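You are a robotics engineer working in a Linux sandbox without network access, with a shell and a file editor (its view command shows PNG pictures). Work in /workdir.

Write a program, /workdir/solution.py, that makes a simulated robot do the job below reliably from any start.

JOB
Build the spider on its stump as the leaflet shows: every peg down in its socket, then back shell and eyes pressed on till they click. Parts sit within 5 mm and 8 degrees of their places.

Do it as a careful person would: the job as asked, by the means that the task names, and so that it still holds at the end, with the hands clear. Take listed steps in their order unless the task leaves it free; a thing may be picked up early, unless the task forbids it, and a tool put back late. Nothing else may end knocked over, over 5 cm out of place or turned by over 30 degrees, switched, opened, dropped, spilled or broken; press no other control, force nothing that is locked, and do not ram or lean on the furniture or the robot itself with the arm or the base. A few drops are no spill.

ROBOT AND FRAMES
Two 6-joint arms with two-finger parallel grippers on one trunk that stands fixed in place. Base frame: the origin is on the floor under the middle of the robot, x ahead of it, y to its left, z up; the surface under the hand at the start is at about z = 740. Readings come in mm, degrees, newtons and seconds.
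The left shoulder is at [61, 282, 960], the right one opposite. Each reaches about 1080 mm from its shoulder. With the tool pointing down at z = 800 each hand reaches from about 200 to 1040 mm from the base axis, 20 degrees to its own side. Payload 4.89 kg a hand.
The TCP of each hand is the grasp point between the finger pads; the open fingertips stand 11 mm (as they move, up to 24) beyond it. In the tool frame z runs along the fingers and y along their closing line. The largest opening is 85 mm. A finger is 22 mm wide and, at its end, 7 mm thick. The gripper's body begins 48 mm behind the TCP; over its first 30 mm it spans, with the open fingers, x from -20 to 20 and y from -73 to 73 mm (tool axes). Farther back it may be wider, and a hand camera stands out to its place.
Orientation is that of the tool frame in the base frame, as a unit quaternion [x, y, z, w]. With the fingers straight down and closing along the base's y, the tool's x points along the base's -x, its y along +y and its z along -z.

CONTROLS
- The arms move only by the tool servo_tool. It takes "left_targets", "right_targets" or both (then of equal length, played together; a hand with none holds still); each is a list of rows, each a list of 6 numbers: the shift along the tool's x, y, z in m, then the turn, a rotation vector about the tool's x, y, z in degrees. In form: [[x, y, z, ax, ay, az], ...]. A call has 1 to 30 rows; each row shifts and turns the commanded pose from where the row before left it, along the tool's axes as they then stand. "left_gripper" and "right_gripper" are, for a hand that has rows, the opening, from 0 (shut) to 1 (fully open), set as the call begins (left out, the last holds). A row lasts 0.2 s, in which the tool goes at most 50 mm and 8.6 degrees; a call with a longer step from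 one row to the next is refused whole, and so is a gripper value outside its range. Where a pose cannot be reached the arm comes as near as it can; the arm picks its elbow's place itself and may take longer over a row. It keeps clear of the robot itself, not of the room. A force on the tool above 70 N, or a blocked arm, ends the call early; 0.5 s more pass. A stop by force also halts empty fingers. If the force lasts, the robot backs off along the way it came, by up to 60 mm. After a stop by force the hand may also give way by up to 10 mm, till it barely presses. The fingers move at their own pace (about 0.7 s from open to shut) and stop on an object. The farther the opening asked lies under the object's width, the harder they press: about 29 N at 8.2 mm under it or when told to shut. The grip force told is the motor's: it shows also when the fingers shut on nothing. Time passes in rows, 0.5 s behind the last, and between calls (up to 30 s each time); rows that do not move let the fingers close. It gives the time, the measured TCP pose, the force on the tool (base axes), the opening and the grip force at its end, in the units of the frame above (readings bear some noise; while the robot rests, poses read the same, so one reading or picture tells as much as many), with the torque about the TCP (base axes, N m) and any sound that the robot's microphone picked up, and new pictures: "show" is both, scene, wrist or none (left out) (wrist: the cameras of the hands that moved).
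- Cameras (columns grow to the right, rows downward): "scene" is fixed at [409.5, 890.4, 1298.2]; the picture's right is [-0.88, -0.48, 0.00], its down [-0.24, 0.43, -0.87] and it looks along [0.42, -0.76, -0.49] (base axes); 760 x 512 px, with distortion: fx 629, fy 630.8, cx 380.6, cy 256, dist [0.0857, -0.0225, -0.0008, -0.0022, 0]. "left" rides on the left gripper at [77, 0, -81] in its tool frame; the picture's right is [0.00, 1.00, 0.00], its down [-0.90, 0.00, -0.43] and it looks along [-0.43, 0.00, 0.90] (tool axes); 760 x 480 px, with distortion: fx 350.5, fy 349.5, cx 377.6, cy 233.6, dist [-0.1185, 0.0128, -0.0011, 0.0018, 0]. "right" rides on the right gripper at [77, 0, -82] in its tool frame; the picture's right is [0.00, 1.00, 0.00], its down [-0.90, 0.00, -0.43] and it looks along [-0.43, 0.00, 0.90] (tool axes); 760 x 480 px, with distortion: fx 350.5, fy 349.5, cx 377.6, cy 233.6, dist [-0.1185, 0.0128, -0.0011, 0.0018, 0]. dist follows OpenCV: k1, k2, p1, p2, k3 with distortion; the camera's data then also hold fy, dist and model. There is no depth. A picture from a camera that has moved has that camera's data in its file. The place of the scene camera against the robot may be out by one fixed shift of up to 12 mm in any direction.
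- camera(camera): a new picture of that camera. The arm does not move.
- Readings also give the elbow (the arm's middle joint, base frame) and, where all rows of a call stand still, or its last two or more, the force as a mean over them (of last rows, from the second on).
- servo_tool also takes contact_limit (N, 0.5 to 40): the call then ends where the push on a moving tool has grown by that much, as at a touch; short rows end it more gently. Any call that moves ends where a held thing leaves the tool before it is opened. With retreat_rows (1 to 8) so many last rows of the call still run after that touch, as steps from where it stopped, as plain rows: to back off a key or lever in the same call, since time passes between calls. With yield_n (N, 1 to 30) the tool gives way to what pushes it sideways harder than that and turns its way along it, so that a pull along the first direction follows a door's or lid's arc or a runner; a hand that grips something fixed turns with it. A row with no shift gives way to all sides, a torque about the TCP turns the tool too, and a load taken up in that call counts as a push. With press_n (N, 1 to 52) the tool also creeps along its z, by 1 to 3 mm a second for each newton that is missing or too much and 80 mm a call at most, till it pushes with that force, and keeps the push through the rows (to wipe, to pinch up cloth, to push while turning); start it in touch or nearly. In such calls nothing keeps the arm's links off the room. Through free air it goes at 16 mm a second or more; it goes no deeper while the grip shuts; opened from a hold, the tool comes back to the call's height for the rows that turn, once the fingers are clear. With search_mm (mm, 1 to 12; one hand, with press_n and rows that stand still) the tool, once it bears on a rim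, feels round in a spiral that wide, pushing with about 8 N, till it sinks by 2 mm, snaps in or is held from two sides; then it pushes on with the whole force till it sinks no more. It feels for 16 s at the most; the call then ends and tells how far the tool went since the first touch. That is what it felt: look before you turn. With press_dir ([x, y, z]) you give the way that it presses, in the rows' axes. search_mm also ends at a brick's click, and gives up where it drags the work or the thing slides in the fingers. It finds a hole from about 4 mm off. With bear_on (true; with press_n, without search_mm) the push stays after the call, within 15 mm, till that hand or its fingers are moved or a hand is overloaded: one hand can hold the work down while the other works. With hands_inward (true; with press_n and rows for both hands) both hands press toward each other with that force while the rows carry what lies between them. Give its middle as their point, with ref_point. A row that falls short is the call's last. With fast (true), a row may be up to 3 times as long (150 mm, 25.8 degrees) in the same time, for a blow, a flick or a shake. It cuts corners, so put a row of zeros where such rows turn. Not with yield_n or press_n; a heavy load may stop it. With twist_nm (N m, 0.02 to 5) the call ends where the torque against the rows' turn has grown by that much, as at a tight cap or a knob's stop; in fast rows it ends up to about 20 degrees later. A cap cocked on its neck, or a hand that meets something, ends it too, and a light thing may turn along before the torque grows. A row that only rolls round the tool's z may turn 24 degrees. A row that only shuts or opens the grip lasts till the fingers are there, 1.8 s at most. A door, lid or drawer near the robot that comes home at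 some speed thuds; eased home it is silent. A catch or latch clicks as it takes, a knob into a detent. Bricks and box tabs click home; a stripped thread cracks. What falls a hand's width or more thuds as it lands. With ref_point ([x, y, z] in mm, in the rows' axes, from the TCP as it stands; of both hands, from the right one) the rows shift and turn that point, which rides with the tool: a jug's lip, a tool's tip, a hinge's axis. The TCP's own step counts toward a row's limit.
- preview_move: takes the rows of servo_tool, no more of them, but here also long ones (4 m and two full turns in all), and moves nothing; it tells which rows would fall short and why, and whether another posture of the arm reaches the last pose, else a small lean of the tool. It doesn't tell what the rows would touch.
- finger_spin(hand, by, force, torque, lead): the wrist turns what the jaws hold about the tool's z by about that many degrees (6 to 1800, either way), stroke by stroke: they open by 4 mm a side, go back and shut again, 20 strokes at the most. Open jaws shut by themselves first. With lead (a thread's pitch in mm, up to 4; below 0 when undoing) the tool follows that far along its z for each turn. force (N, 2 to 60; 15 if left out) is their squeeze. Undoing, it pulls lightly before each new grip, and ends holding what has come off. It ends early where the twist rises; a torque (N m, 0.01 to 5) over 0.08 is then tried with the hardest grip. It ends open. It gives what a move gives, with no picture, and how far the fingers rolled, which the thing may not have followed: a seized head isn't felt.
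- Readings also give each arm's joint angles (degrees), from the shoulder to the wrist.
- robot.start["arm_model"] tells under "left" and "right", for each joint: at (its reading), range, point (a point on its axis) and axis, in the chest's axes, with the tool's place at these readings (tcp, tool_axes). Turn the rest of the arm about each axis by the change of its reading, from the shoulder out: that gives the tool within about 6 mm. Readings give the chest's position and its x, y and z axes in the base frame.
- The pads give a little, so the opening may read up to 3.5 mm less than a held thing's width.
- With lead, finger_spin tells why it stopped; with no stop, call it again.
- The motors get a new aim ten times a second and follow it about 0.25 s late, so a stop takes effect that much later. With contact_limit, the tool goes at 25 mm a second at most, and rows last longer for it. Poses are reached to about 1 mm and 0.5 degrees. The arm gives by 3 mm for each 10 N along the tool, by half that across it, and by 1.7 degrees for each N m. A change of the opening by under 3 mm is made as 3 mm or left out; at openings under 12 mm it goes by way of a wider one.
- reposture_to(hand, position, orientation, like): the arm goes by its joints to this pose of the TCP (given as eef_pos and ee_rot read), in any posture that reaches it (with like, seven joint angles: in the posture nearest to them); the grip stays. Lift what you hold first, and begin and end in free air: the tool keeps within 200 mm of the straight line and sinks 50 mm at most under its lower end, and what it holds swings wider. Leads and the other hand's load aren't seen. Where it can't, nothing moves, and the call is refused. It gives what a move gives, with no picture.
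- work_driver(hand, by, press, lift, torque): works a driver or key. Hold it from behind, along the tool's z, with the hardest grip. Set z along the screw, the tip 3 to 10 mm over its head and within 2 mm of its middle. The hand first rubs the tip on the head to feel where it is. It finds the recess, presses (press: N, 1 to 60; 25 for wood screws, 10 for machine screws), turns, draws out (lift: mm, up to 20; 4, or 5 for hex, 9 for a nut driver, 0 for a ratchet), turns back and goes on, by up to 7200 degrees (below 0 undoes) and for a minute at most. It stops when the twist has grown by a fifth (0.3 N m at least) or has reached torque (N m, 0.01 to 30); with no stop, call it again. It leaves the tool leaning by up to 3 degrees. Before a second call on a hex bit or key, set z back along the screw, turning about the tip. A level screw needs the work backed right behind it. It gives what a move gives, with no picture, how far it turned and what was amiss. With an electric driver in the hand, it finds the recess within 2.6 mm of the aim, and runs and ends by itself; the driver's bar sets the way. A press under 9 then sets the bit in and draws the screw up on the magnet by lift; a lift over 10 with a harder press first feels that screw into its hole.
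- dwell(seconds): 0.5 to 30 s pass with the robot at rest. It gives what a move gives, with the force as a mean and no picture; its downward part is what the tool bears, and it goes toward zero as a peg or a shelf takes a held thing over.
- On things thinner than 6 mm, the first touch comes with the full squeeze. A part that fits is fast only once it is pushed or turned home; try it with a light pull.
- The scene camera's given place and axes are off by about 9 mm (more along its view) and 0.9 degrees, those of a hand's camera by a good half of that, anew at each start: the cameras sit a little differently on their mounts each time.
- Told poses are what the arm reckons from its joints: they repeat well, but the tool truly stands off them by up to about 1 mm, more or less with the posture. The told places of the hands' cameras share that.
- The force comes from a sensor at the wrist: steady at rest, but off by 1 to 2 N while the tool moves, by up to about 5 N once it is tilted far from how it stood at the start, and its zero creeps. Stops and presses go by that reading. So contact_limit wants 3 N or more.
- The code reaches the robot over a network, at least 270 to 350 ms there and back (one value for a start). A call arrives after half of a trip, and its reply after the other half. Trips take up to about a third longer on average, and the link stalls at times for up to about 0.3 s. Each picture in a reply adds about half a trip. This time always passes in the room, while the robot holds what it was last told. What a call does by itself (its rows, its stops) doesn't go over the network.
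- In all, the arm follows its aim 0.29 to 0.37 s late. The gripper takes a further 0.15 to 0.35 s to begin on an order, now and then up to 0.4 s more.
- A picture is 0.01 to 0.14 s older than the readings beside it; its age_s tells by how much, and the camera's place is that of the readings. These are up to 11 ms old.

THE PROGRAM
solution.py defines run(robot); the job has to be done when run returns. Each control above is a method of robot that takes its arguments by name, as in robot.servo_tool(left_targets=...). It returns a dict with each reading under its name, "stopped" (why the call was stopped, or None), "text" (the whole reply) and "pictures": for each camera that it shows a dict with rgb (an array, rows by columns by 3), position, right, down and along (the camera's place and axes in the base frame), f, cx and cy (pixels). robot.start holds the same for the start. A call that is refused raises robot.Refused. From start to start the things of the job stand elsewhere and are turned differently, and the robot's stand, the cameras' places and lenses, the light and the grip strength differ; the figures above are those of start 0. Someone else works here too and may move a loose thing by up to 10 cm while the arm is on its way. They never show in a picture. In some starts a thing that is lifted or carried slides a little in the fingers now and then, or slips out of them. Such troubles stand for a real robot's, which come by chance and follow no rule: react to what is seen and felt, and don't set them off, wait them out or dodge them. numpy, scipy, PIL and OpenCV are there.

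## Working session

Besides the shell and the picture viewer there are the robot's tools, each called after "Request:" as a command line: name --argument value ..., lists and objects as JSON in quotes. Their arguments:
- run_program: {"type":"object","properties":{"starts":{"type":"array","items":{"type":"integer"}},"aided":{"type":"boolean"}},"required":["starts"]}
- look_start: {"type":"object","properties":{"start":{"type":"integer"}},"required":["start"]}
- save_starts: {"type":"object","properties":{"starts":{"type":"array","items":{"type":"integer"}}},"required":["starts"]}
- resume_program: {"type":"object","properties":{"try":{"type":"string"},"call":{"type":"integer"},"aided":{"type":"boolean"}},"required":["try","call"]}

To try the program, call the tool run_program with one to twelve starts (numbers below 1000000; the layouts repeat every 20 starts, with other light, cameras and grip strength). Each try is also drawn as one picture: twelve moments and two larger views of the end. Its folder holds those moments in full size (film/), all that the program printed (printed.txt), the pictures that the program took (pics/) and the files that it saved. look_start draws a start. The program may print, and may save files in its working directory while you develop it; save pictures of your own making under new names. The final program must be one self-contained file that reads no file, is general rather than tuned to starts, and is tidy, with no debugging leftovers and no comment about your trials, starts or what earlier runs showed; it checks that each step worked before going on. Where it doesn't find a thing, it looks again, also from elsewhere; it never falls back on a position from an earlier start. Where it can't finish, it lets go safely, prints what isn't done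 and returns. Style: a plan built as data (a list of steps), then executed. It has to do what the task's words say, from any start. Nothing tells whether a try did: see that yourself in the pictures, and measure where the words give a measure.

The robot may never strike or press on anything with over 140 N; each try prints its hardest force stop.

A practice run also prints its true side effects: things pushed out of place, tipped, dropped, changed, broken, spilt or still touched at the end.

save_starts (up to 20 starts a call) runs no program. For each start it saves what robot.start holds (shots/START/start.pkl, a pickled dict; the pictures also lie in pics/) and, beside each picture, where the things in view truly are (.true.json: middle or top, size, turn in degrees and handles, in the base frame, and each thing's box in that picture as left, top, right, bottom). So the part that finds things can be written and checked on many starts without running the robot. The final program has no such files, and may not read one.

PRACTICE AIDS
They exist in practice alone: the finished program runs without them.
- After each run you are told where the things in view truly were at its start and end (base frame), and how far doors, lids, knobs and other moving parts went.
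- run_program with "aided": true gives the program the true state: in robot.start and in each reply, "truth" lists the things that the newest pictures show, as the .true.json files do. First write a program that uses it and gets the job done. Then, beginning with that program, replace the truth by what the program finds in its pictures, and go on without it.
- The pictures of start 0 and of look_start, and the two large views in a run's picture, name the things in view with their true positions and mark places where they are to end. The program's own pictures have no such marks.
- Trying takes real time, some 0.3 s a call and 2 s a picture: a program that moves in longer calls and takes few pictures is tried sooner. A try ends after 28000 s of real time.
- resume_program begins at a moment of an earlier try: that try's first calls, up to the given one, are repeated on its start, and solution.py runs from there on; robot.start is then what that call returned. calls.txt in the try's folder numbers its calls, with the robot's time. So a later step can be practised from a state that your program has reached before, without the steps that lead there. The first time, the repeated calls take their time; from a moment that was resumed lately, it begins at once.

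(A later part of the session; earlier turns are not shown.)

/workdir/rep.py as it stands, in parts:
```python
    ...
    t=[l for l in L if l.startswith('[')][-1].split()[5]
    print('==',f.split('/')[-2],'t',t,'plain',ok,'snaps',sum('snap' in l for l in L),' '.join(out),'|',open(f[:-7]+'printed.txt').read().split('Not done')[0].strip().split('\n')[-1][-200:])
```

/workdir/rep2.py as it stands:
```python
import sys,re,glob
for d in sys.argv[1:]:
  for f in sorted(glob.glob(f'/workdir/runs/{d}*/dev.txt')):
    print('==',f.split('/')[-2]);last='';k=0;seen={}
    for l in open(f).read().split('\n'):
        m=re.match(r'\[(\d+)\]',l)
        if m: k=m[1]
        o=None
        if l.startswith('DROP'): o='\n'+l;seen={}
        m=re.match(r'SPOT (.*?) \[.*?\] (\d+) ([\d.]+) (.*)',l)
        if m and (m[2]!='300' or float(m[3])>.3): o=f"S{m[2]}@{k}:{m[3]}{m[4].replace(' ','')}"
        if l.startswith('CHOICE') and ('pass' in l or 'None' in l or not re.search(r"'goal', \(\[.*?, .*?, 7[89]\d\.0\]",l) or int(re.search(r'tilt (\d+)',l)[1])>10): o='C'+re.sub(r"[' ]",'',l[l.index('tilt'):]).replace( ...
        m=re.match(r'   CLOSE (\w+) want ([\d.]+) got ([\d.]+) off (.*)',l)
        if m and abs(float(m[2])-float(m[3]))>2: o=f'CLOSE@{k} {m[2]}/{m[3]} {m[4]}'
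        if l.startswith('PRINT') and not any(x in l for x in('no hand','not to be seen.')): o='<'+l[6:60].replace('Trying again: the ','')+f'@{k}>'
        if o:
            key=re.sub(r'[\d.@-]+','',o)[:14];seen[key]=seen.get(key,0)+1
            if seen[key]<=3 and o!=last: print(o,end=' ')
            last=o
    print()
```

Request:
run_program --starts '[3,6,9,12,14,17]'

```text
start 3: the program ran to its end; ended at 1419 s after 459 calls; force stops 0; side effects: none; picture: runs/020_start3/film.png
truly, at the start (base frame, mm): long spider leg middle [832.0, 246.0, 783.0], turned 0.0 degrees; long spider leg middle [832.0, 336.0, 783.0], turned 0.0 degrees; long spider leg middle [832.0, -294.0, 783.0], turned 0.0 degrees; long spider leg middle [832.0, -384.0, 783.0], turned 0.0 degrees; short spider leg middle [823.0, 201.0, 779.0], turned 0.0 degrees; short spider leg middle [823.0, 291.0, 779.0], turned 0.0 degrees; short spider leg middle [823.0, -249.0, 779.0], turned 0.0 degrees; short spider leg middle [823.0, -339.0, 779.0], turned 0.0 degrees; spider feeler middle [803.0, 156.0, 775.0], turned 0.0 degrees; spider feeler middle [803.0, -204.0, 775.0], turned 0.0 degrees; spider abdomen middle [824.0, 406.0, 794.0], turned 0.0 degrees; back shell middle [607.0, -411.0, 755.0], turned -131.0 degrees; spider eye middle [681.0, -369.0, 748.0], turned -111.0 degrees; spider eye middle [870.0, -522.0, 748.0], turned 150.0 degrees
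truly, at the end (base frame, mm): long spider leg middle [832.0, 246.0, 783.0], turned 0.0 degrees; long spider leg middle [832.0, 336.0, 783.0], turned 0.0 degrees; long spider leg middle [832.0, -294.0, 783.0], turned 0.0 degrees; long spider leg middle [886.0, -80.0, 783.0], turned -42.0 degrees; short spider leg middle [845.0, 46.0, 779.0], turned 74.0 degrees; short spider leg middle [823.0, 291.0, 779.0], turned 0.0 degrees; short spider leg middle [823.0, -249.0, 779.0], turned 0.0 degrees; spider feeler middle [730.0, -44.0, 775.0], turned -175.0 degrees; spider feeler middle [803.0, -205.0, 775.0], turned -2.0 degrees; spider abdomen middle [890.0, -36.0, 773.0], turned 11.0 degrees; back shell middle [825.0, -24.0, 804.0], turned -103.0 degrees; spider eye middle [699.0, -304.0, 748.0], turned -106.0 degrees; spider eye middle [779.0, -12.0, 807.0], turned -128.0 degrees; spider leaflet middle [1082.0, -69.0, 873.0], turned -94.0 degrees
Trying again: the abdomen has slipped out of the fingers.
Trying again: no hand can get at the abdomen.
Trying again: no hand can get at the abdomen.
Trying again: no hand can get at the abdomen.
Trying again: no hand can get at the abdomen.
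GIVEN UP abdomen the tries are used up
Trying again: the long leg has slipped out of the fingers.
FITTED long leg
Trying again: the short leg has slipped out of the fingers.
FITTED short leg
Trying again: the feeler has slipped out of the fingers.
FITTED feeler
Trying again: the back shell has slipped out of the fingers.
FITTED back shell
Trying again: the eye has slipped out of the fingers.
FITTED eye

start 6: the program ran to its end; ended at 1365 s after 438 calls; force stops 0; side effects: none; picture: runs/020_start6/film.png
truly, at the start (base frame, mm): long spider leg middle [832.0, 346.0, 783.0], turned 0.0 degrees; long spider leg middle [832.0, 436.0, 783.0], turned 0.0 degrees; long spider leg middle [832.0, -194.0, 783.0], turned 0.0 degrees; long spider leg middle [832.0, -284.0, 783.0], turned 0.0 degrees; short spider leg middle [823.0, 301.0, 779.0], turned 0.0 degrees; short spider leg middle [823.0, 391.0, 779.0], turned 0.0 degrees; short spider leg middle [823.0, -149.0, 779.0], turned 0.0 degrees; short spider leg middle [823.0, -239.0, 779.0], turned 0.0 degrees; spider feeler middle [803.0, 256.0, 775.0], turned 0.0 degrees; spider feeler middle [803.0, -104.0, 775.0], turned 0.0 degrees; spider abdomen middle [824.0, 506.0, 794.0], turned 0.0 degrees; back shell middle [754.0, -418.0, 755.0], turned -90.0 degrees; spider eye middle [622.0, -254.0, 748.0], turned -163.0 degrees; spider eye middle [958.0, -212.0, 748.0], turned 13.0 degrees
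truly, at the end (base frame, mm): long spider leg middle [886.0, 21.0, 783.0], turned -42.0 degrees; long spider leg middle [832.0, 439.0, 783.0], turned 4.0 degrees; long spider leg middle [832.0, -194.0, 783.0], turned 0.0 degrees; long spider leg middle [832.0, -284.0, 783.0], turned 0.0 degrees; short spider leg middle [765.0, 266.0, 749.0], turned 129.0 degrees; short spider leg middle [824.0, 392.0, 779.0], turned 1.0 degrees; short spider leg middle [823.0, -149.0, 779.0], turned 0.0 degrees; short spider leg middle [823.0, -239.0, 779.0], turned 0.0 degrees; spider feeler middle [803.0, 256.0, 775.0], turned 0.0 degrees; spider feeler middle [730.0, 95.0, 775.0], turned 174.0 degrees; spider abdomen middle [891.0, 75.0, 793.0], turned 0.0 degrees; back shell middle [825.0, 76.0, 804.0], turned 46.0 degrees; spider eye middle [779.0, 88.0, 807.0], turned -88.0 degrees; spider eye middle [958.0, -212.0, 748.0], turned 13.0 degrees; spider leaflet middle [1115.0, -30.0, 873.0], turned -98.0 degrees; shipping label middle [765.0, -758.0, 815.0], turned -90.0 degrees
Trying again: the abdomen has slipped out of the fingers.
FITTED abdomen
Trying again: the long leg has slipped out of the fingers.
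FITTED long leg
Trying again: the short leg has slipped out of the fingers.
Trying again: no hand can get at the short leg.
Trying again: no hand can get at the short leg.
Trying again: no hand can get at the short leg.
Trying again: no hand can get at the short leg.
GIVEN UP short leg the tries are used up
Trying again: the feeler has slipped out of the fingers.
FITTED feeler
Trying again: the back shell has slipped out of the fingers.
FITTED back shell
Trying again: the eye has slipped out of the fingers.
FITTED eye

start 9: the program ran to its end; ended at 1786 s after 620 calls; force stops 0; side effects: none; picture: runs/020_start9/film.png
truly, at the start (base frame, mm): long spider leg middle [832.0, 396.0, 783.0], turned 0.0 degrees; long spider leg middle [832.0, 486.0, 783.0], turned 0.0 degrees; long spider leg middle [832.0, -144.0, 783.0], turned 0.0 degrees; long spider leg middle [832.0, -234.0, 783.0], turned 0.0 degrees; short spider leg middle [823.0, 351.0, 779.0], turned 0.0 degrees; short spider leg middle [823.0, 441.0, 779.0], turned 0.0 degrees; short spider leg middle [823.0, -99.0, 779.0], turned 0.0 degrees; short spider leg middle [823.0, -189.0, 779.0], turned 0.0 degrees; spider feeler middle [803.0, 306.0, 775.0], turned 0.0 degrees; spider feeler middle [803.0, -54.0, 775.0], turned 0.0 degrees; spider abdomen middle [824.0, 556.0, 794.0], turned 0.0 degrees; back shell middle [924.0, -353.0, 755.0], turned -149.0 degrees; spider eye middle [752.0, -294.0, 748.0], turned -159.0 degrees; spider eye middle [644.0, -120.0, 748.0], turned -68.0 degrees
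truly, at the end (base frame, mm): long spider leg middle [764.0, 181.0, 783.0], turned 138.0 degrees; long spider leg middle [832.0, 486.0, 783.0], turned 0.0 degrees; long spider leg middle [832.0, -144.0, 783.0], turned 0.0 degrees; long spider leg middle [832.0, -234.0, 783.0], turned 0.0 degrees; short spider leg middle [845.0, 55.0, 779.0], turned -74.0 degrees; short spider leg middle [583.0, 93.0, 744.0], turned -46.0 degrees; short spider leg middle [823.0, -99.0, 779.0], turned 0.0 degrees; short spider leg middle [823.0, -189.0, 779.0], turned 0.0 degrees; spider feeler middle [803.0, 306.0, 775.0], turned 0.0 degrees; spider feeler middle [730.0, 145.0, 775.0], turned 174.0 degrees; spider abdomen middle [619.0, 46.0, 759.0], turned -179.0 degrees; back shell middle [825.0, 126.0, 804.0], turned -72.0 degrees; spider eye middle [752.0, -294.0, 748.0], turned -159.0 degrees; spider eye middle [779.0, 113.0, 807.0], turned -91.0 degrees; spider leaflet middle [1114.0, 87.0, 873.0], turned -73.0 degrees; shipping label middle [765.0, -708.0, 815.0], turned -90.0 degrees
Trying again: the abdomen has slipped out of the fingers.
Trying again: the abdomen could not be taken.
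GIVEN UP abdomen the tries are used up
Trying again: the long leg has slipped out of the fingers.
Trying again: the long leg could not be taken.
FITTED long leg
Trying again: the short leg has slipped out of the fingers.
FITTED short leg
Trying again: the feeler has slipped out of the fingers.
FITTED feeler
Trying again: the back shell has slipped out of the fingers.
FITTED back shell
Trying again: the eye has slipped out of the fingers.
FITTED eye

start 12: the program ran to its end; ended at 1344 s after 468 calls; force stops 0; side effects: none; picture: runs/020_start12/film.png
truly, at the start (base frame, mm): long spider leg middle [832.0, 296.0, 783.0], turned 0.0 degrees; long spider leg middle [832.0, 386.0, 783.0], turned 0.0 degrees; long spider leg middle [832.0, -244.0, 783.0], turned 0.0 degrees; long spider leg middle [832.0, -334.0, 783.0], turned 0.0 degrees; short spider leg middle [823.0, 251.0, 779.0], turned 0.0 degrees; short spider leg middle [823.0, 341.0, 779.0], turned 0.0 degrees; short spider leg middle [823.0, -199.0, 779.0], turned 0.0 degrees; short spider leg middle [823.0, -289.0, 779.0], turned 0.0 degrees; spider feeler middle [803.0, 206.0, 775.0], turned 0.0 degrees; spider feeler middle [803.0, -154.0, 775.0], turned 0.0 degrees; spider abdomen middle [824.0, 456.0, 794.0], turned 0.0 degrees; back shell middle [907.0, -430.0, 755.0], turned -93.0 degrees; spider eye middle [654.0, -392.0, 748.0], turned 46.0 degrees; spider eye middle [976.0, -144.0, 748.0], turned -114.0 degrees
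truly, at the end (base frame, mm): long spider leg middle [832.0, 296.0, 783.0], turned 0.0 degrees; long spider leg middle [832.0, 386.0, 783.0], turned 0.0 degrees; long spider leg middle [832.0, -244.0, 783.0], turned 0.0 degrees; long spider leg middle [764.0, 81.0, 783.0], turned 138.0 degrees; short spider leg middle [823.0, 251.0, 779.0], turned 0.0 degrees; short spider leg middle [823.0, 341.0, 779.0], turned 0.0 degrees; short spider leg middle [847.0, -44.0, 779.0], turned -71.0 degrees; short spider leg middle [823.0, -289.0, 779.0], turned 0.0 degrees; spider feeler middle [803.0, 204.0, 775.0], turned -3.0 degrees; spider feeler middle [730.0, 45.0, 775.0], turned 174.0 degrees; spider abdomen middle [891.0, 26.0, 793.0], turned 0.0 degrees; back shell middle [825.0, 26.0, 804.0], turned -106.0 degrees; spider eye middle [779.0, 13.0, 807.0], turned -76.0 degrees; spider eye middle [976.0, -144.0, 748.0], turned -114.0 degrees; spider leaflet middle [1095.0, 115.0, 873.0], turned -75.0 degrees
Trying again: the abdomen has slipped out of the fingers.
FITTED abdomen
Trying again: the long leg has slipped out of the fingers.
FITTED long leg
Trying again: the short leg has slipped out of the fingers.
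FITTED short leg
Trying again: the feeler has slipped out of the fingers.
FITTED feeler
Trying again: the back shell has slipped out of the fingers.
FITTED back shell
Trying again: the eye has slipped out of the fingers.
FITTED eye

start 14: the program ran to its end; ended at 1591 s after 502 calls; force stops 4, the hardest at 70 N; side effects: none; picture: runs/020_start14/film.png
truly, at the start (base frame, mm): long spider leg middle [832.0, 396.0, 783.0], turned 0.0 degrees; long spider leg middle [832.0, 486.0, 783.0], turned 0.0 degrees; long spider leg middle [832.0, -144.0, 783.0], turned 0.0 degrees; long spider leg middle [832.0, -234.0, 783.0], turned 0.0 degrees; short spider leg middle [823.0, 351.0, 779.0], turned 0.0 degrees; short spider leg middle [823.0, 441.0, 779.0], turned 0.0 degrees; short spider leg middle [823.0, -99.0, 779.0], turned 0.0 degrees; short spider leg middle [823.0, -189.0, 779.0], turned 0.0 degrees; spider feeler middle [803.0, 306.0, 775.0], turned 0.0 degrees; spider feeler middle [803.0, -54.0, 775.0], turned 0.0 degrees; spider abdomen middle [824.0, 556.0, 794.0], turned 0.0 degrees; back shell middle [698.0, 37.0, 755.0], turned 143.0 degrees; spider eye middle [788.0, -332.0, 748.0], turned -119.0 degrees; spider eye middle [881.0, -274.0, 748.0], turned -83.0 degrees; spider leaflet middle [1041.0, 256.0, 873.0], turned -91.0 degrees
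truly, at the end (base frame, mm): long spider leg middle [832.0, 396.0, 783.0], turned 0.0 degrees; long spider leg middle [766.0, 68.0, 783.0], turned -134.0 degrees; long spider leg middle [832.0, -144.0, 783.0], turned 0.0 degrees; long spider leg middle [832.0, -234.0, 783.0], turned 0.0 degrees; short spider leg middle [823.0, 351.0, 779.0], turned 0.0 degrees; short spider leg middle [872.0, 33.0, 744.0], turned 119.0 degrees; short spider leg middle [823.0, -97.0, 779.0], turned 2.0 degrees; short spider leg middle [823.0, -189.0, 779.0], turned 0.0 degrees; spider feeler middle [503.0, 88.0, 744.0], turned 155.0 degrees; spider feeler middle [561.0, 158.0, 757.0], turned 176.0 degrees; spider abdomen middle [539.0, 99.0, 758.0], turned 15.0 degrees; back shell middle [825.0, 126.0, 804.0], turned -66.0 degrees; spider eye middle [779.0, 113.0, 807.0], turned -8.0 degrees; spider eye middle [881.0, -274.0, 748.0], turned -83.0 degrees; spider leaflet middle [1041.0, 256.0, 873.0], turned -91.0 degrees; shipping label middle [765.0, -708.0, 815.0], turned -90.0 degrees
Trying again: the abdomen has slipped out of the fingers.
GIVEN UP abdomen the tries are used up
Trying again: the long leg has slipped out of the fingers.
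FITTED long leg
Trying again: the short leg has slipped out of the fingers.
Trying again: no hand can get at the short leg.
Trying again: no hand can get at the short leg.
Trying again: no hand can get at the short leg.
Trying again: no hand can get at the short leg.
GIVEN UP short leg the tries are used up
Trying again: the feeler has slipped out of the fingers.
Trying again: the left arm was stopped: stopped in row 14 (left hand): the force on the tool passed its limit at 70 N (the readings are from after the stop); the commanded pose is now the measured one.
Trying again: the left arm was stopped: stopped in row 11 (left hand): the force on the tool passed its limit at 70 N (the readings are from after the stop); the commanded pose is now the measured one.
Trying again: the left arm was stopped: stopped in row 11 (left hand): the force on the tool passed its limit at 70 N (the readings are from after the stop); the commanded pose is now the measured one.
Trying again: the left arm was stopped: stopped in row 11 (left hand): the force on the tool passed its limit at 70 N (the readings are from after the stop); the commanded pose is now the measured one.
GIVEN UP feeler the tries are used up
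Trying again: the back shell has slipped out of the fingers.
FITTED back shell
Trying again: the eye has slipped out of the fingers.
FITTED eye

start 17: the program ran to its end; ended at 1545 s after 533 calls; force stops 0; side effects: none; picture: runs/020_start17/film.png
truly, at the start (base frame, mm): long spider leg middle [832.0, 246.0, 783.0], turned 0.0 degrees; long spider leg middle [832.0, 336.0, 783.0], turned 0.0 degrees; long spider leg middle [832.0, -294.0, 783.0], turned 0.0 degrees; long spider leg middle [832.0, -384.0, 783.0], turned 0.0 degrees; short spider leg middle [823.0, 201.0, 779.0], turned 0.0 degrees; short spider leg middle [823.0, 291.0, 779.0], turned 0.0 degrees; short spider leg middle [823.0, -249.0, 779.0], turned 0.0 degrees; short spider leg middle [823.0, -339.0, 779.0], turned 0.0 degrees; spider feeler middle [803.0, 156.0, 775.0], turned 0.0 degrees; spider feeler middle [803.0, -204.0, 775.0], turned 0.0 degrees; spider abdomen middle [824.0, 406.0, 794.0], turned 0.0 degrees; back shell middle [1087.0, -224.0, 755.0], turned -157.0 degrees; spider eye middle [808.0, -150.0, 748.0], turned 103.0 degrees; spider eye middle [834.0, -446.0, 748.0], turned 36.0 degrees
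truly, at the end (base frame, mm): long spider leg middle [832.0, 246.0, 783.0], turned 0.0 degrees; long spider leg middle [832.0, 336.0, 783.0], turned 0.0 degrees; long spider leg middle [832.0, -291.0, 783.0], turned 4.0 degrees; long spider leg middle [764.0, -80.0, 783.0], turned -138.0 degrees; short spider leg middle [845.0, 46.0, 779.0], turned 74.0 degrees; short spider leg middle [823.0, 291.0, 779.0], turned 0.0 degrees; short spider leg middle [823.0, -249.0, 779.0], turned 0.0 degrees; short spider leg middle [823.0, -341.0, 779.0], turned -1.0 degrees; spider feeler middle [730.0, -44.0, 775.0], turned -174.0 degrees; spider feeler middle [803.0, -204.0, 775.0], turned 0.0 degrees; spider abdomen middle [891.0, -24.0, 793.0], turned 0.0 degrees; back shell middle [825.0, -24.0, 804.0], turned 126.0 degrees; spider eye middle [591.0, 1.0, 748.0], turned 58.0 degrees; spider eye middle [779.0, -37.0, 807.0], turned -25.0 degrees; spider leaflet middle [1050.0, 93.0, 873.0], turned -87.0 degrees
Trying again: the abdomen has slipped out of the fingers.
FITTED abdomen
Trying again: the long leg has slipped out of the fingers.
FITTED long leg
Trying again: the short leg has slipped out of the fingers.
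FITTED short leg
Trying again: the feeler has slipped out of the fingers.
FITTED feeler
Trying again: the back shell has slipped out of the fingers.
FITTED back shell
Trying again: the eye has slipped out of the fingers.
FITTED eye
```

```bash
cd /workdir; python3 rep2.py 020 | cut -c1-700
```

```text
== 020_start12

DROP abdomen 0.54 [850.08, 219.98, 918.73] <abdomen has slipped out of the finge@25> S300@29:0.81([935.9,148.4,761.4],57) S190@30:0.75([935.9,148.5,761.7],58) Ctilt58 22.47(left,45.5,lean,45,goal,False,)1 CLOSE@31 45.5/39.1 [0.13, -0.24, -0.15, 0.08, 0.11, 0.02] S300@37:0.85([592.2,13.8,761.7],58) Ctilt57 20.3(left,45.5,lean,60,goal,False,)1 CLOSE@42 45.5/40.0 [0.8, -0.29, 0.17, -0.09, 0.07, -0.11] Ctilt63 12.03(right,19.0,lean,90,goal,([574.0,-2.0,942.0],47),pass)1 <FITTED abdomen@60> 
DROP long leg 0.62 [788.57, -73.0, 921.0] <long leg has slipped out of the fing@62> S300@66:0.96([875.9,-104.5,746.5],88) S190@68:0.9([876.0,-104.3,746.4],88) Ctilt88 11.73(right,19.0,lean,90,goal,([600.0,-12.0,929.0],46),pass)2 <FITTED long leg@76> 
DROP short leg 0.95 [845.14, -60.27, 921.89] <short leg has slipped out of the fin@78> S300@82:0.86([835.0,-121.0,747.0],87) S190@85:0.9([835.7,-120.4,745.9],87) Ctilt87 13.24(right,19.0,lean,90,goal,([604.0,5.0,934.0],46),pass)2 <FITTED short leg@93> 
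DROP feeler 0.34 [782.74, -84.52, 921.61] <feeler has slipped out of the finger@95> S300@99:0.33([1012.4,75.6,767.3],91) S190@99:0.41([1017.3,107.5,777.1],66) S300@103:0.66([644.8,-276.3,745.4],89) Ctilt89 14.42(right,19.0,lean,90,goal,([583.0,-2.0,934.0],45),pass)1 <FITTED feeler@115> 
DROP back shell 0.89 [833.53, -22.83, 907.07] <back shell has slipped out of the fi@117> S300@121:0.82([737.0,-70.5,760.5],0) S190@125:0.78([737.0,-70.6,760.4],1) <FITTED back shell@128> 
DROP eye 0.61 [729.16, -146.88, 906.21] <eye has slipped out of the fingers.@130> S300@134:0.93([728.4,-146.7,749.1],2) S190@138:0.94([728.6,-146.7,748.5],1) <FITTED eye@141> 
== 020_start14
Ctilt0 0.61(left,25.6,lean,0,goal,([590.0,0.0,740.0],0),)2 
DROP abdomen 1.07 [906.62, 126.06, 836.69] <abdomen has slipped out of the finge@34> S300@45:0.65([915.3,121.3,765.1],32) S190@48:0.66([915.1,123.0,765.0],32) Ctilt32 23.02(left,45.5,lean,48,goal,False,)1 S300@54:0.79([545.4,100.3,760.8],22) Ctilt23 20.6(left,45.5,lean,15,goal,False,)1 Ctilt23 20.59(left,45.5,lean,15,goal,False,)1 <GIVEN UP abdomen the tries are used up@84> 
DROP long leg 0.64 [788.77, 213.73, 922.02] <long leg has slipped out of the fing@86> S300@90:0.92([800.4,272.6,746.1],89) S190@94:0.92([800.2,272.8,746.5],88) Ctilt88 12.74(left,8.0,lean,90,goal,([642.0,36.0,925.0],46),pass)2 <FITTED long leg@102> 
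DROP short leg 0.83 [808.28, 118.08, 922.34] <short leg has slipped out of the fin@104> S300@108:0.87([850.1,7.3,747.0],87) S190@110:0.85([850.4,7.4,747.0],87) Ctilt87 infNone1 S300@114:0.86([850.5,7.3,746.9],87) Ctilt88 infNone0 Ctilt87 infNone0 <GIVEN UP short leg the tries are used up@134> 
DROP feeler 1.14 [722.21, 145.43, 848.13] <feeler has slipped out of the finger@136> S300@140:0.65([549.8,60.8,744.8],90) S190@144:0.6([552.0,60.4,745.6],89) Ctilt89 23.77(left,10.0,lean,90,goal,False,)1 <left arm was stopped: stopped in row@146> <GIVEN UP feeler the tries are used up@146> 
DROP back shell 0.75 [764.56, 92.56, 906.56] <back shell has slipped out of the fi@148> S300@152:0.69([676.6,101.4,760.6],1) S190@156:0.84([676.8,101.4,760.0],1) <FITTED back shell@159> 
DROP eye 0.52 [794.39, -105.68, 904.7] <eye has slipped out of the fingers.@161> S300@165:0.63([566.7,-84.6,748.3],97) S190@169:0.77([566.3,-84.2,747.5],92) Ctilt90 7.36(left,14.9,lean,60,goal,([590.0,0.0,743.0],22),)9 <FITTED eye@175> 
== 020_start17
Ctilt0 1.52(right,14.9,lean,0,goal,([590.0,0.0,740.0],0),)1 
DROP abdomen 0.6 [837.17, 151.39, 917.73] <abdomen has slipped out of the finge@27> S300@31:0.76([918.1,97.7,759.0],149) S190@31:0.76([918.2,97.7,758.9],149) Ctilt149 12.82(left,10.0,lean,160,goal,([590.0,5.0,963.0],88),pass)1 <FITTED abdomen@40> 
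DROP long leg 0.24 [815.25, -307.81, 922.45] <long leg has slipped out of the fing@42> S300@46:0.88([766.6,-325.4,789.3],31) S190@50:0.78([767.1,-325.4,789.6],31) Ctilt31 24.23(right,10.0,lean,0,goal,False,)3 S300@56:0.96([587.5,-76.2,746.0],88) Ctilt88 11.31(left,19.0,lean,90,goal,([600.0,12.0,929.0],46),pass)1 <FITTED long leg@71> 
DROP short leg 0.26 [833.69, 164.17, 921.54] <short leg has slipped out of the fin@73> S300@77:0.85([896.6,122.5,746.8],88) S190@77:0.85([896.6,122.5,746.8],88) Ctilt88 13.67(left,8.0,lean,90,goal,([642.0,20.0,939.0],46),pass)2 CLOSE@78 8.0/4.8 [-0.92, -0.32, -4.17, 0.33, 0.06, -0.12] Ctilt88 16.71(left,10.8,lean,90,goal,([640.0,16.0,942.0],50),pass)1 <FITTED short leg@93> 
DROP feeler 0.26 [792.12, 103.92, 921.75] <feeler has slipped out of the finger@95> S300@102:0.38([986.6,-58.0,771.0],75) S190@103:0.31([989.7,-55.7,772.0],75) S300@107:0.7([613.8,251.3,744.9],91) Ctilt89 13.81(right,19.0,lean,90,goal,([597.0,1.0,934.0],45),pass)2 <FITTED feeler@120> Ctilt0 3.99(right,25.6,lean,40,goal,([540.0,-60.0,740.0],0),)2 
DROP back shell 0.12 [578.82, -54.83, 906.81] <back shell has slipped out of the fi@124> S300@128:0.77([582.8,-36.0,760.0],3) S190@129:0.79([582.7,-36.6,760.1],1) <FITTED back shell@132> 
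DROP eye 0.68 [797.22, -172.64, 907.09] <eye has slipped out of the fingers.@134> S300@141:0.73([1070.0,-262.3,746.9],123) S190@143:0.69([1067.9,-263.1,747.6],88) Ctilt90 11.27(right,14.9,lean,45,goal,([540.0,-60.0,743.0],22),)1 <FITTED eye@148> 
== 020_start3

DROP abdomen 1.07 [906.64, -23.93, 836.56] <abdomen has slipped out of the finge@25> S300@28:0.56([890.8,-33.8,771.4],49) S190@32:0.72([891.5,-33.9,771.0],51) Ctilt51 infNone1 S300@39:0.45([890.9,-33.4,771.7],55) Ctilt51 infNone0 Ctilt52 infNone0 <GIVEN UP abdomen the tries are used up@75> 
DROP long leg 0.77 [863.15, -149.06, 923.18] <long leg has slipped out of the fing@77> S300@81:0.89([754.1,-178.6,746.2],134) S190@85:0.87([754.6,-178.7,746.2],134) Ctilt134 14.75(left,6.0,lean,136,goal,([649.0,-39.0,931.0],68),pass)5 <FITTED long leg@93> 
DROP short leg 0.77 [842.75, 91.6, 921.85] <short leg has slipped out of the fin@95> S300@99:0.91([826.2,102.3,746.2],88) S190@100:0.92([826.3,102.4,746.4],88) Ctilt88 14.95(left,8.0,lean,90,goal,([642.0,20.0,939.0],46),pass)2 <FITTED short leg@111> 
DROP feeler 0.44 [773.38, 68.46, 921.65] <feeler has slipped out of the finger@113> S300@117:0.71([649.1,203.7,745.3],89) S190@121:0.78([648.9,203.2,745.5],89) Ctilt89 13.93(right,19.0,lean,90,goal,([583.0,-2.0,934.0],45),pass)2 <FITTED feeler@129> 
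DROP back shell 0.22 [655.84, -324.58, 906.73] <back shell has slipped out of the fi@131> S300@135:0.89([656.4,-324.6,760.5],1) S190@139:0.78([656.3,-324.7,760.8],0) <FITTED back shell@142> Ctilt0 2.18(right,14.9,lean,0,goal,([780.0,-11.0,800.0],0),)4 
DROP eye 0.17 [699.41, -303.11, 907.09] <eye has slipped out of the fingers.@144> S300@148:0.93([698.8,-303.5,749.4],2) S190@152:0.82([699.0,-303.4,749.2],1) Ctilt0 2.18(right,14.9,lean,0,goal,([780.0,-11.0,800.0],0),)6 <FITTED eye@155> 
== 020_start6

DROP abdomen 0.18 [826.46, 428.93, 918.54] <abdomen has slipped out of the finge@25> S300@29:0.98([941.3,225.5,759.0],149) S190@33:0.81([942.2,225.3,759.2],148) Ctilt148 15.29(left,10.0,lean,180,goal,([590.0,1.0,965.0],106),pass)1 <FITTED abdomen@41> 
DROP long leg 0.15 [817.3, 299.36, 921.51] <long leg has slipped out of the fing@43> S300@47:0.97([844.0,365.9,745.9],88) S190@47:0.97([844.0,365.9,745.9],88) Ctilt88 16.98(left,10.8,lean,90,goal,([644.0,-32.0,941.0],50),pass)2 <FITTED long leg@55> 
DROP short leg 0.66 [812.14, 108.55, 921.84] <short leg has slipped out of the fin@57> S300@61:0.95([747.9,241.1,747.0],96) S190@65:0.96([747.7,240.7,747.2],96) Ctilt96 infNone2 S300@69:0.96([747.5,240.8,747.3],96) Ctilt96 infNone1 Ctilt96 infNone1 <GIVEN UP short leg the tries are used up@89> 
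DROP feeler 0.41 [773.81, -17.42, 921.69] <feeler has slipped out of the finger@91> S300@95:0.61([721.8,-188.4,746.6],89) S190@99:0.62([720.8,-188.7,747.0],88) Ctilt88 18.14(right,8.0,lean,90,goal,([617.0,1.0,925.0],50),pass)1 <FITTED feeler@107> 
DROP back shell 1.04 [834.49, 76.31, 850.13] <back shell has slipped out of the fi@109> S300@113:0.86([1047.8,227.4,750.3],166) S190@115:0.93([1047.7,227.6,750.5],166) Ctilt166 13.32(left,52.0,lean,165,goal,([590.0,14.0,946.0],90),pass)2 <FITTED back shell@121> Ctilt0 2.09(left,14.9,lean,0,goal,([778.0,89.0,800.0],0),)6 
DROP eye 0.11 [641.75, -207.85, 906.61] <eye has slipped out of the fingers.@123> S300@127:0.84([642.1,-209.2,744.3],174) S190@131:0.84([642.0,-209.5,749.6],1) Ctilt0 2.1(left,14.9,lean,0,goal,([778.0,89.0,800.0],0),)7 <FITTED eye@134> 
== 020_start9

DROP abdomen 1.09 [905.2, 126.39, 836.04] <abdomen has slipped out of the finge@24> S300@28:0.83([969.8,118.7,761.0],162) S190@30:0.81([970.2,118.8,761.0],161) Ctilt161 24.8(left,45.5,lean,138,goal,False,)1 Ctilt162 29.85(left,45.5,lean,138,goal,False,)0 Ctilt162 34.86(left,45.5,lean,138,goal,False,)0 <abdomen could not be taken.@35> S300@41:0.84([559.0,-128.6,761.6],17) <GIVEN UP abdomen the tries are used up@57> 
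DROP long leg 0.25 [815.78, 341.12, 921.32] <long leg has slipped out of the fing@59> S300@63:0.98([816.6,396.2,745.9],88) S190@65:0.95([816.6,396.0,746.0],89) Ctilt89 24.9(left,8.0,lean,90,goal,False,)2 S300@71:0.75([569.2,-0.7,787.2],36) Ctilt36 2.61(left,10.8,lean,8,goal,([802.0,146.0,782.0],0),)0 <long leg could not be taken.@80> Ctilt88 11.54(right,19.0,lean,90,goal,([600.0,-12.0,929.0],46),pass)1 Ctilt88 11.97(right,10.8,lean,90,goal,([646.0,7.0,919.0],46),pass)1 <FITTED long leg@106> 
DROP short leg 0.47 [829.16, 214.91, 923.37] <short leg has slipped out of the fin@108> S300@112:0.92([839.8,253.4,746.1],101) S190@115:0.84([839.3,253.6,746.3],101) Ctilt101 13.2(left,10.8,lean,104,goal,([626.0,-1.0,906.0],60),pass)5 <FITTED short leg@123> 
DROP feeler 0.84 [733.77, 111.15, 921.54] <feeler has slipped out of the finger@125> S300@129:0.68([729.5,94.3,746.1],87) S190@131:0.65([729.6,94.3,745.7],88) Ctilt88 24.5(left,10.0,lean,90,goal,False,)2 S300@137:0.59([599.5,16.6,745.5],88) Ctilt89 14.02(left,19.0,lean,90,goal,([583.0,-1.0,934.0],45),pass)1 <FITTED feeler@152> 
DROP back shell 0.66 [844.86, -44.16, 905.45] <back shell has slipped out of the fi@154> S300@158:0.71([840.8,-45.2,760.0],1) S190@162:0.7([841.0,-45.7,760.0],0) <FITTED back shell@165> 
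DROP eye 0.34 [688.84, -41.78, 906.21] <eye has slipped out of the fingers.@167> S300@175:0.8([629.7,-365.9,745.6],135) S190@179:0.85([630.0,-363.1,748.1],83) Ctilt90 7.15(right,14.9,lean,60,goal,([590.0,0.0,743.0],22),)9 <FITTED eye@184> 
```

View /workdir/runs/020_start14/film.png

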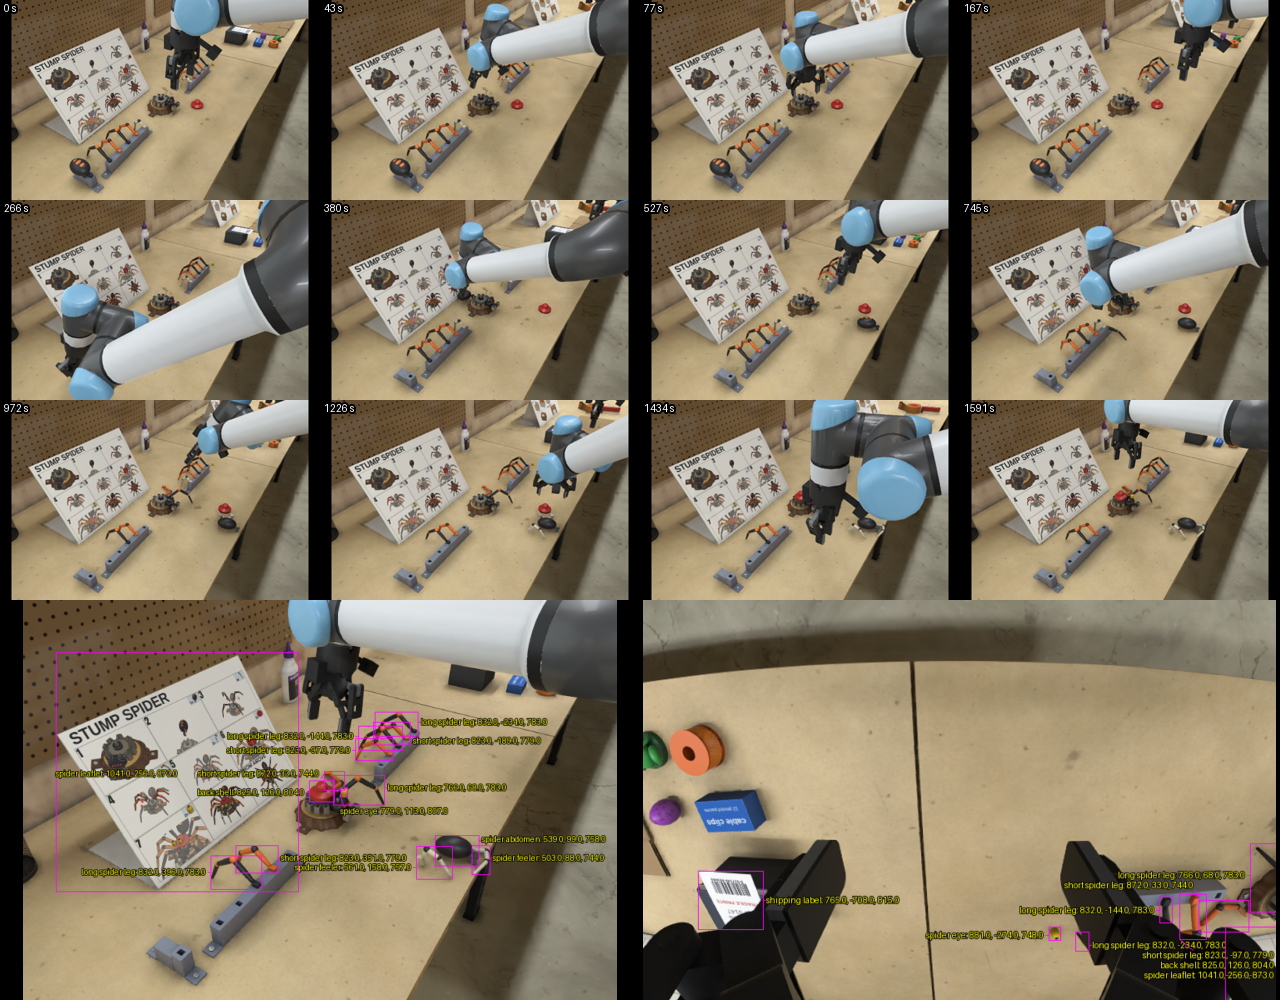

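```bash
cd /workdir && cat st.py t44.py; grep -n "70 N" runs/020_start14/dev.txt | grep call | cut -c1-330 | head -3; echo; for f in runs/0{0,1}*/printed.txt; do grep -H "slipped" $f; done | grep -v -E "runs/(017|020)" | sed 's/printed.txt//' | awk -F: '{print $1, $3}' | sort | uniq -c | awk '{$1=$1};1' | cut -c1-70 | head -60 | tr '\n' ';' | cut -c1-2500
```

```text
from t23 import *
KK=dict(KINDS,rack=RACK,cradle=CRADLE)
def bench_of(st):
    b=Bench(Rb(start(0)));b.bare=st['bare'].astype(float);b.clutter=st['clutter'].astype(float)
    for h,x in zip(b.hands,st['base']): h.base=x
    for nm,P,seat,me in st['things']:
        p=Part(KK[nm],P);p.seat=seat
        (b.parts if nm not in('stump','rack','cradle') else b.fixtures).append(p)
        if nm=='stump': b.stump=p
        if me: part=p
    return b,part
from t23 import *
def built(s,upto):
    b=world(s)
    for K,seats in SEATS.items():
        if K is upto: break
        for p,seat in zip(b.of_kind(K),seats): p.pose=b.stump.pose@seat;p.seat=seat
    return b
def t(c):
    if c.hand and c.goal is None: return f'LAY{c.cost:.0f}{c.hand.name[0]}w{c.grip.width:.0f}'
    return txt(c).split(' tilt')[0].replace(' ','')
rng=np.random.default_rng(int(sys.argv[1]))
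for K in [KINDS[k] for k in sys.argv[2:]]:
    out=[];T=time.time()
    for n in range(24):
        b=built(1+n%19,K);p=b.of_kind(K)[0];ns=rng.integers(len(SEATS[K]))
        for q,seat in list(zip(b.of_kind(K),SEATS[K]))[1:ns+1]: q.pose=b.stump.pose@seat;q.seat=seat
        seats=SEATS[K][:1]+SEATS[K][ns+1:];cl=cKDTree(b.cloud(p))
        while 1:
            R={ABDOMEN:frame(roll=rng.uniform(0,360))}.get(K,frame(roll=rng.choice([90,-90])))
            P=frame((rng.normal(800,100),b.stump.pose[1,3]+rng.normal(0,170),0),rng.uniform(0,360))@R@frame(-K.cloud.mean(0));P[2,3]+=739.7-apply(P,K.cloud)[:,2].min()
            if cl.query(apply(P,K.cloud))[0].min()>3 and norm(apply(P,K.cloud)[:,:2]-b.stump.pose[:2,3]).min()>57: break
        p.pose=P;c=next_choice(b,K,seats);o=t(c)
        if c.hand and c.goal is None:
            pose=tool_pose((0,0,0),c.hand.arm(c.hand.home)[1])@inv(c.grip.grasp)
            if K is not ABDOMEN: pose=frame(yaw=heading(pose),roll=90*np.sign(pose[2,1]))
            cloud=apply(pose,K.cloud);p.pose=shifted(pose,*(free_spot(b,p)[:3,3]-np.r_[cloud[:,:2].mean(0),cloud[:,2].min()]));o+='>'+t(next_choice(b,K,seats))
        if not c.hand: o+=str((apply(P,K.cloud).mean(0)-b.stump.pose[:3,3])[:2].round())
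        out.append(o)
    print(K.name,*out,round(time.time()-T),flush=True)
291:   ! call 381 1273.0 set_down<empty_hands ['stops so far: 1, the hardest at 70 N', 'stopped in row 14 (left hand): the force on the tool passed its limit at 70 N (the readings are from after the stop); the commanded pose is now the measured one'] [533.2, 94.5, 803.5] [-0.5, 0.0, 2.3] 10.7
293:   ! call 382 1276.5 set_down<empty_hands ['stops so far: 2, the hardest at 70 N', 'stopped in row 11 (left hand): the force on the tool passed its limit at 70 N (the readings are from after the stop); the commanded pose is now the measured one'] [533.6, 93.7, 803.7] [-1.1, -0.3, 3.0] 10.7
295:   ! call 383 1280.1 set_down<empty_hands ['stops so far: 3, the hardest at 70 N', 'stopped in row 11 (left hand): the force on the tool passed its limit at 70 N (the readings are from after the stop); the commanded pose is now the measured one'] [533.1, 93.4, 803.7] [-1.7, 0.6, 3.4] 10.7

1 runs/011_start10/ the abdomen has slipped. Not done;1 runs/013_start13/ the abdomen has slipped. Not done;1 runs/015_start22/ the eye has slipped out of the fingers.;1 runs/015_start23/ the back shell has slipped out of the fingers.;1 runs/016_start0/ the abdomen has slipped out of the fingers.;1 runs/016_start0/ the back shell has slipped out of the fingers.;1 runs/016_start0/ the eye has slipped out of the fingers.;2 runs/016_start0/ the feeler has slipped out of the fingers.;1 runs/016_start0/ the long leg has slipped out of the fingers.;1 runs/016_start0/ the short leg has slipped out of the fingers.;1 runs/016_start1/ the abdomen has slipped out of the fingers.;1 runs/016_start1/ the back shell has slipped out of the fingers.;1 runs/016_start1/ the eye has slipped out of the fingers.;1 runs/016_start1/ the feeler has slipped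 out of the fingers.;1 runs/016_start1/ the long leg has slipped out of the fingers.;1 runs/016_start1/ the short leg has slipped out of the fingers.;1 runs/016_start2/ the abdomen has slipped out of the fingers.;1 runs/016_start2/ the back shell has slipped out of the fingers.;1 runs/016_start2/ the eye has slipped out of the fingers.;1 runs/016_start2/ the feeler has slipped out of the fingers.;1 runs/016_start2/ the long leg has slipped out of the fingers.;1 runs/016_start2/ the short leg has slipped out of the fingers.;1 runs/016_start3/ the abdomen has slipped out of the fingers.;1 runs/016_start3/ the back shell has slipped out of the fingers.;1 runs/016_start3/ the eye has slipped out of the fingers.;1 runs/016_start3/ the feeler has slipped out of the fingers.;1 runs/016_start3/ the long leg has slipped out of the fingers.;1 runs/016_start3/ the short leg has slipped out of the fingers.;1 runs/016_start4/ the abdomen has slipped out of the fingers.;1 runs/016_start4/ the eye has slipped out of the fingers.;1 runs/016_start4/ the feeler has slipped out of the fingers.;1 runs/016_start4/ the long leg has slipped out of the fingers.;1 runs/016_start4/ the short leg has slipped out of the fingers.;1 runs/016_start5/ the abdomen has slipped out of the fingers.;1 runs/016_start5/ the back shell has slipped out of the fingers.;1 runs/016_start5/ the eye has slipped out of the fingers.;1 runs/016_start5/ the feeler has slipped out of the fingers.;2 runs/016_start5/ the long leg has slipped out of the fingers.;1 runs/016_start5/ the short leg has slipped out of the fingers.;1 runs/018_start51/ the back shell has slipped out of the
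```

```bash
cd /workdir && cat t23.py | head -40; cat sv2.py; awk '/DROP abdomen/,/GIVEN UP abdomen/' runs/020_start9/dev.txt | grep -E "CHOICE|CLOSE|SPOT|PRINT|fit locate|! call" | cut -c1-210 | head -40
```

```text
from t20 import *
def world(s):
    d=start(s);b=Bench(Rb(d));th=things(s)
    Y=np.mean([t['centre'][1] for t in th if 'feeler' in t['name']])
    b.stump=Part(STUMP,frame((825,Y,782)));b.fixtures=[b.stump]
    for t in th:
        K=NM.get(t['name'])
        if K is None: continue
        P=frame((*truthpose(t),740 if K.round else 782),0,0 if K.round or K is ABDOMEN else 1);b.parts.append(Part(K,P))
        if K.stand:b.fixtures.append(Part(K.stand,frame(P[:3,3])))
    b.bare=lattice(*WORK_AREA,10)+(0,0,740);b.bare=b.bare[b.bare[:,0]>540]
    return b
def lean(c): return round(np.degrees(np.arctan2(c.grip.grasp[0,2],-c.grip.grasp[2,2])))
def txt(c):
    if not c.hand: return 'NONE'
    T=c.part.pose@frame(yaw=c.spin)@c.grip.grasp
    return f"{c.cost:.1f}{c.hand.name[0].upper()}{lean(c)}"+(f"@{c.hand.angles(T)[0]:.0f}/{c.hand.angles(c.goal@c.grip.grasp)[0]:.0f}" if c.part.kind.round else '')+(f" w{c.grip.width} tilt{leaning(T):.0f} then {txt(c.then)}" if c.then else '')+(f' tip{tilt(c.goal):.0f} e{c.grip.effort:.1f}' if not c.then and tilt(c.goal)>5 else '')
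if __name__=='__main__':
  for s in map(int,sys.argv[1:]):
    b=world(s);t=time.time();out=[]
    spider = np.vstack([apply(b.stump.pose @ seat, kind.cloud) for kind in SEATS for seat in SEATS[kind]])
    for p in b.parts:
        if p.kind.round and norm(spider[:, :2] - p.pose[:2, 3]).min() < 28 + p.kind.width:
            c=rescue_choice(b,p);out.append(f"stage {p.kind.name} {p.pose[:2,3]}:{txt(c)} ({time.time()-t:.0f}s)");p.pose=c.goal
    for K,seats in SEATS.items():
        for k in range(len(seats)):
            c=next_choice(b,K,seats[k:]);out.append(f"{K.name[:2]}:{txt(c)}")
            if c.goal[2,3]<770:
                c.part.pose=c.goal;c=next_choice(b,K,seats[k:]);out.append(f"+{txt(c)}")
            c.part.pose=c.goal;c.part.seat=1
    print(s,b.stump.pose[1,3],*out,round(time.time()-t),flush=True)
from dv import *
import sys
ims=[]
for a in sys.argv[1:]:
    run,kind,ks=a.split(':');log=load(run);K=KINDS[kind]
    for k in map(int,ks.split(',')):
        e=log[k];v=view(log,k);f=max([f for f in e['fits'] if f[0]==K.name],key=lambda f:f[3]);P=f[2]
        it=[(K,P)]+[(STUMP,g[2]) for g in e['fits'] if g[0]=='stump']
        ims.append(draw(v,it,apply(P,(6,0,0)),(100,100),4,label=f"{k} {e['who'][:12]} {f[3]:.2f}"))
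sheet(ims,4)
PRINT Trying again: the abdomen has slipped out of the fingers.
SPOT abdomen [905.2, 126.39, 760.0] 300 0.83 ([969.8, 118.7, 761.0], 162)
SPOT abdomen [972.07, 113.5, 761.29] 190 0.81 ([970.2, 118.8, 761.0], 161)
CHOICE abdomen [970.22, 118.77, 760.98] tilt 161 cost 24.8 ('left', 45.5, 'lean', 138, 'goal', False, '') 1
   fit locate<take abdomen [31] d [-0.57, -0.39, -0.25, -0.1, -0.57, -0.08] s 0.84 at [987.5, 79.5, 764.7]
   ! call 69 226.8 close_on<close_on ['stopped in row 2 (left hand): the force on the tool changed by as much as w'] [964.7, 129.2, 786.6] [0.5, 0.3, 1.4] 53.2
CHOICE abdomen [970.04, 117.97, 760.75] tilt 162 cost 29.85 ('left', 45.5, 'lean', 138, 'goal', False, '') 0
   fit locate<take abdomen [32] d [-0.09, -0.1, -0.31, -0.19, -0.38, 0.04] s 0.87 at [987.5, 79.4, 765.0]
   ! call 76 239.2 close_on<close_on ['stopped in row 3 (left hand): the force on the tool changed by as much as w'] [965.3, 127.3, 781.5] [0.4, 0.0, 1.1] 53.2
CHOICE abdomen [970.09, 117.79, 760.75] tilt 162 cost 34.86 ('left', 45.5, 'lean', 138, 'goal', False, '') 0
   fit locate<take abdomen [33] d [-0.02, -0.01, -0.07, -0.11, -0.36, -0.02] s 0.8 at [987.5, 79.3, 765.1]
   ! call 83 251.5 close_on<close_on ['stopped in row 4 (left hand): the force on the tool changed by as much as w'] [965.8, 125.5, 778.7] [0.6, 0.4, 1.1] 53.2
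CHOICE abdomen [970.09, 117.72, 760.55] tilt 162 cost 39.9 ('left', 45.5, 'lean', 138, 'goal', False, '') 0
   fit locate<take abdomen [34] d [0.32, -0.04, -0.17, -0.22, 0.04, -0.08] s 0.83 at [987.4, 79.6, 765.3]
   ! call 90 264.0 close_on<close_on ['stopped in row 4 (left hand): the force on the tool changed by as much as w'] [966.4, 125.1, 775.5] [0.2, 0.6, 1.2] 53.2
CHOICE abdomen [970.0, 117.98, 760.82] tilt 163 cost 44.85 ('left', 45.5, 'lean', 138, 'goal', False, '') 0
   fit locate<take abdomen [35] d [0.12, 0.26, -0.06, -0.23, -0.11, -0.14] s 0.81 at [987.6, 79.8, 765.3]
   ! call 97 277.0 close_on<close_on ['stopped in row 4 (left hand): the force on the tool changed by as much as w'] [967.9, 122.5, 770.9] [0.2, -0.1, 1.3] 53.2
PRINT Trying again: the abdomen could not be taken.
CHOICE abdomen [970.16, 118.15, 760.78] tilt 163 cost 49.88 ('left', 45.5, 'lean', 138, 'goal', False, '') 0
   fit locate<take abdomen [36] d [-0.18, 0.02, -0.11, -0.23, -0.11, -0.1] s 0.76 at [987.8, 79.6, 765.4]
   CLOSE left want 45.5 got 45.2 off [0.02, -0.19, -0.45, -0.14, -0.09, 0.24]
   ! call 110 308.2 set_down<empty_hands ['stopped in row 15 (left hand): the force on the tool changed by as much as '] [591.6, 4.4, 791.3] [-1.3, 2.0, 5.7] 45.2
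SPOT abdomen [588.46, -0.78, 760.0] 300 0.84 ([559.0, -128.6, 761.6], 17)
SPOT abdomen [564.51, -129.62, 760.48] 190 0.63 ([558.0, -128.4, 761.6], 18)
CHOICE abdomen [557.96, -128.44, 761.57] tilt 18 cost 21.41 ('left', 10.0, 'lean', 0, 'goal', False, '') 1
   fit locate<take abdomen [46] d [-0.66, -1.43, -1.01, 0.15, 0.61, -0.87] s 0.69 at [600.1, -134.1, 752.7]
   CLOSE left want 10.0 got 10.0 off [-0.08, -0.25, 0.21, 0.17, -0.48, 0.25]
   ! call 139 399.9 set_down<empty_hands ['stopped in row 15 (left hand): the force on the tool changed by as much as '] [629.5, 12.0, 771.6] [0.2, 1.0, 0.9] 10.0
SPOT abdomen [585.28, -1.05, 760.0] 300 0.76 ([579.4, 3.6, 761.1], 22)
SPOT abdomen [584.94, 4.28, 759.95] 190 0.7 ([579.1, 3.5, 760.7], 23)
CHOICE abdomen [579.12, 3.46, 760.69] tilt 23 cost 21.69 ('left', 10.0, 'lean', 0, 'goal', False, '') 1
   fit locate<take abdomen [56] d [-1.54, -1.33, 0.09, 0.66, 0.43, 0.19] s 0.73 at [621.9, 8.9, 752.5]
   CLOSE left want 10.0 got 10.0 off [0.29, -0.02, -0.18, -0.06, -0.2, -0.32]
   ! call 168 490.0 set_down<empty_hands ['stopped in row 15 (left hand): the force on the tool changed by as much as '] [629.1, 11.2, 771.6] [-0.5, 0.1, 0.7] 10.0
PRINT GIVEN UP abdomen the tries are used up
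```

```bash
cd /workdir && for r in 011_start10 013_start13; do echo == $r; grep -n -B7 -m1 "slipped" runs/$r/dev.txt | cut -c1-200; done; for r in 015_start22 015_start23 018_start51 019_start57; do echo == $r; grep -n -B3 -m1 "slipped" runs/$r/dev.txt | cut -c1-200; done
```

```text
== 011_start10
== 013_start13
== 015_start22
441-[92] call 354 take<take right 837.3 [840.5, -473.0, 766.2] w 14.8
442-   fit take<take eye [92] d [0.96, 0.54, 0.01, -0.0, 0.0, 0.0] s 0.75 at [841.3, -472.8, 740.0]
443-   HELD sight eye 92 [0.0, 0.0, -0.0, -0.0, 0.0, 0.0] 0.0
444:PRINT Trying again: the eye has slipped out of the fingers.
== 015_start23
520-[108] call 412 take<take right 1027.2 [607.3, -410.9, 778.2] w 25.6
521-   fit take<take back shell [108] d [-0.22, -0.24, 0.02, -0.0, 0.0, -0.0] s 0.85 at [607.0, -410.8, 740.1]
522-   HELD sight back shell 108 [0.0, -0.0, -0.0, -0.0, 0.0, 0.0] 0.0
523:PRINT Trying again: the back shell has slipped out of the fingers.
== 018_start51
31-   CLOSE left want 25.6 got 25.2 off [0.91, -0.46, -0.65, -0.2, 0.13, -0.13]
32-[25] call 51 take<take left 174.9 [715.1, 6.0, 781.2] w 25.2
33-   fit take<take back shell [25] d [-0.08, -0.49, 0.02, 0.0, 0.0, -0.0] s 0.83 at [715.6, 6.3, 740.2]
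34:PRINT Trying again: the back shell has slipped out of the fingers.
== 019_start57
586-   CLOSE right want 25.6 got 25.3 off [-1.87, -0.06, -1.74, 0.07, -0.32, 0.22]
587-[109] call 402 take<take right 956.1 [1077.1, -225.0, 779.0] w 25.3
588-   fit take<take back shell [109] d [1.25, -0.12, 0.04, 0.01, 0.01, -0.0] s 0.77 at [1090.1, -225.0, 740.3]
589:PRINT Trying again: the back shell has slipped out of the fingers.
```

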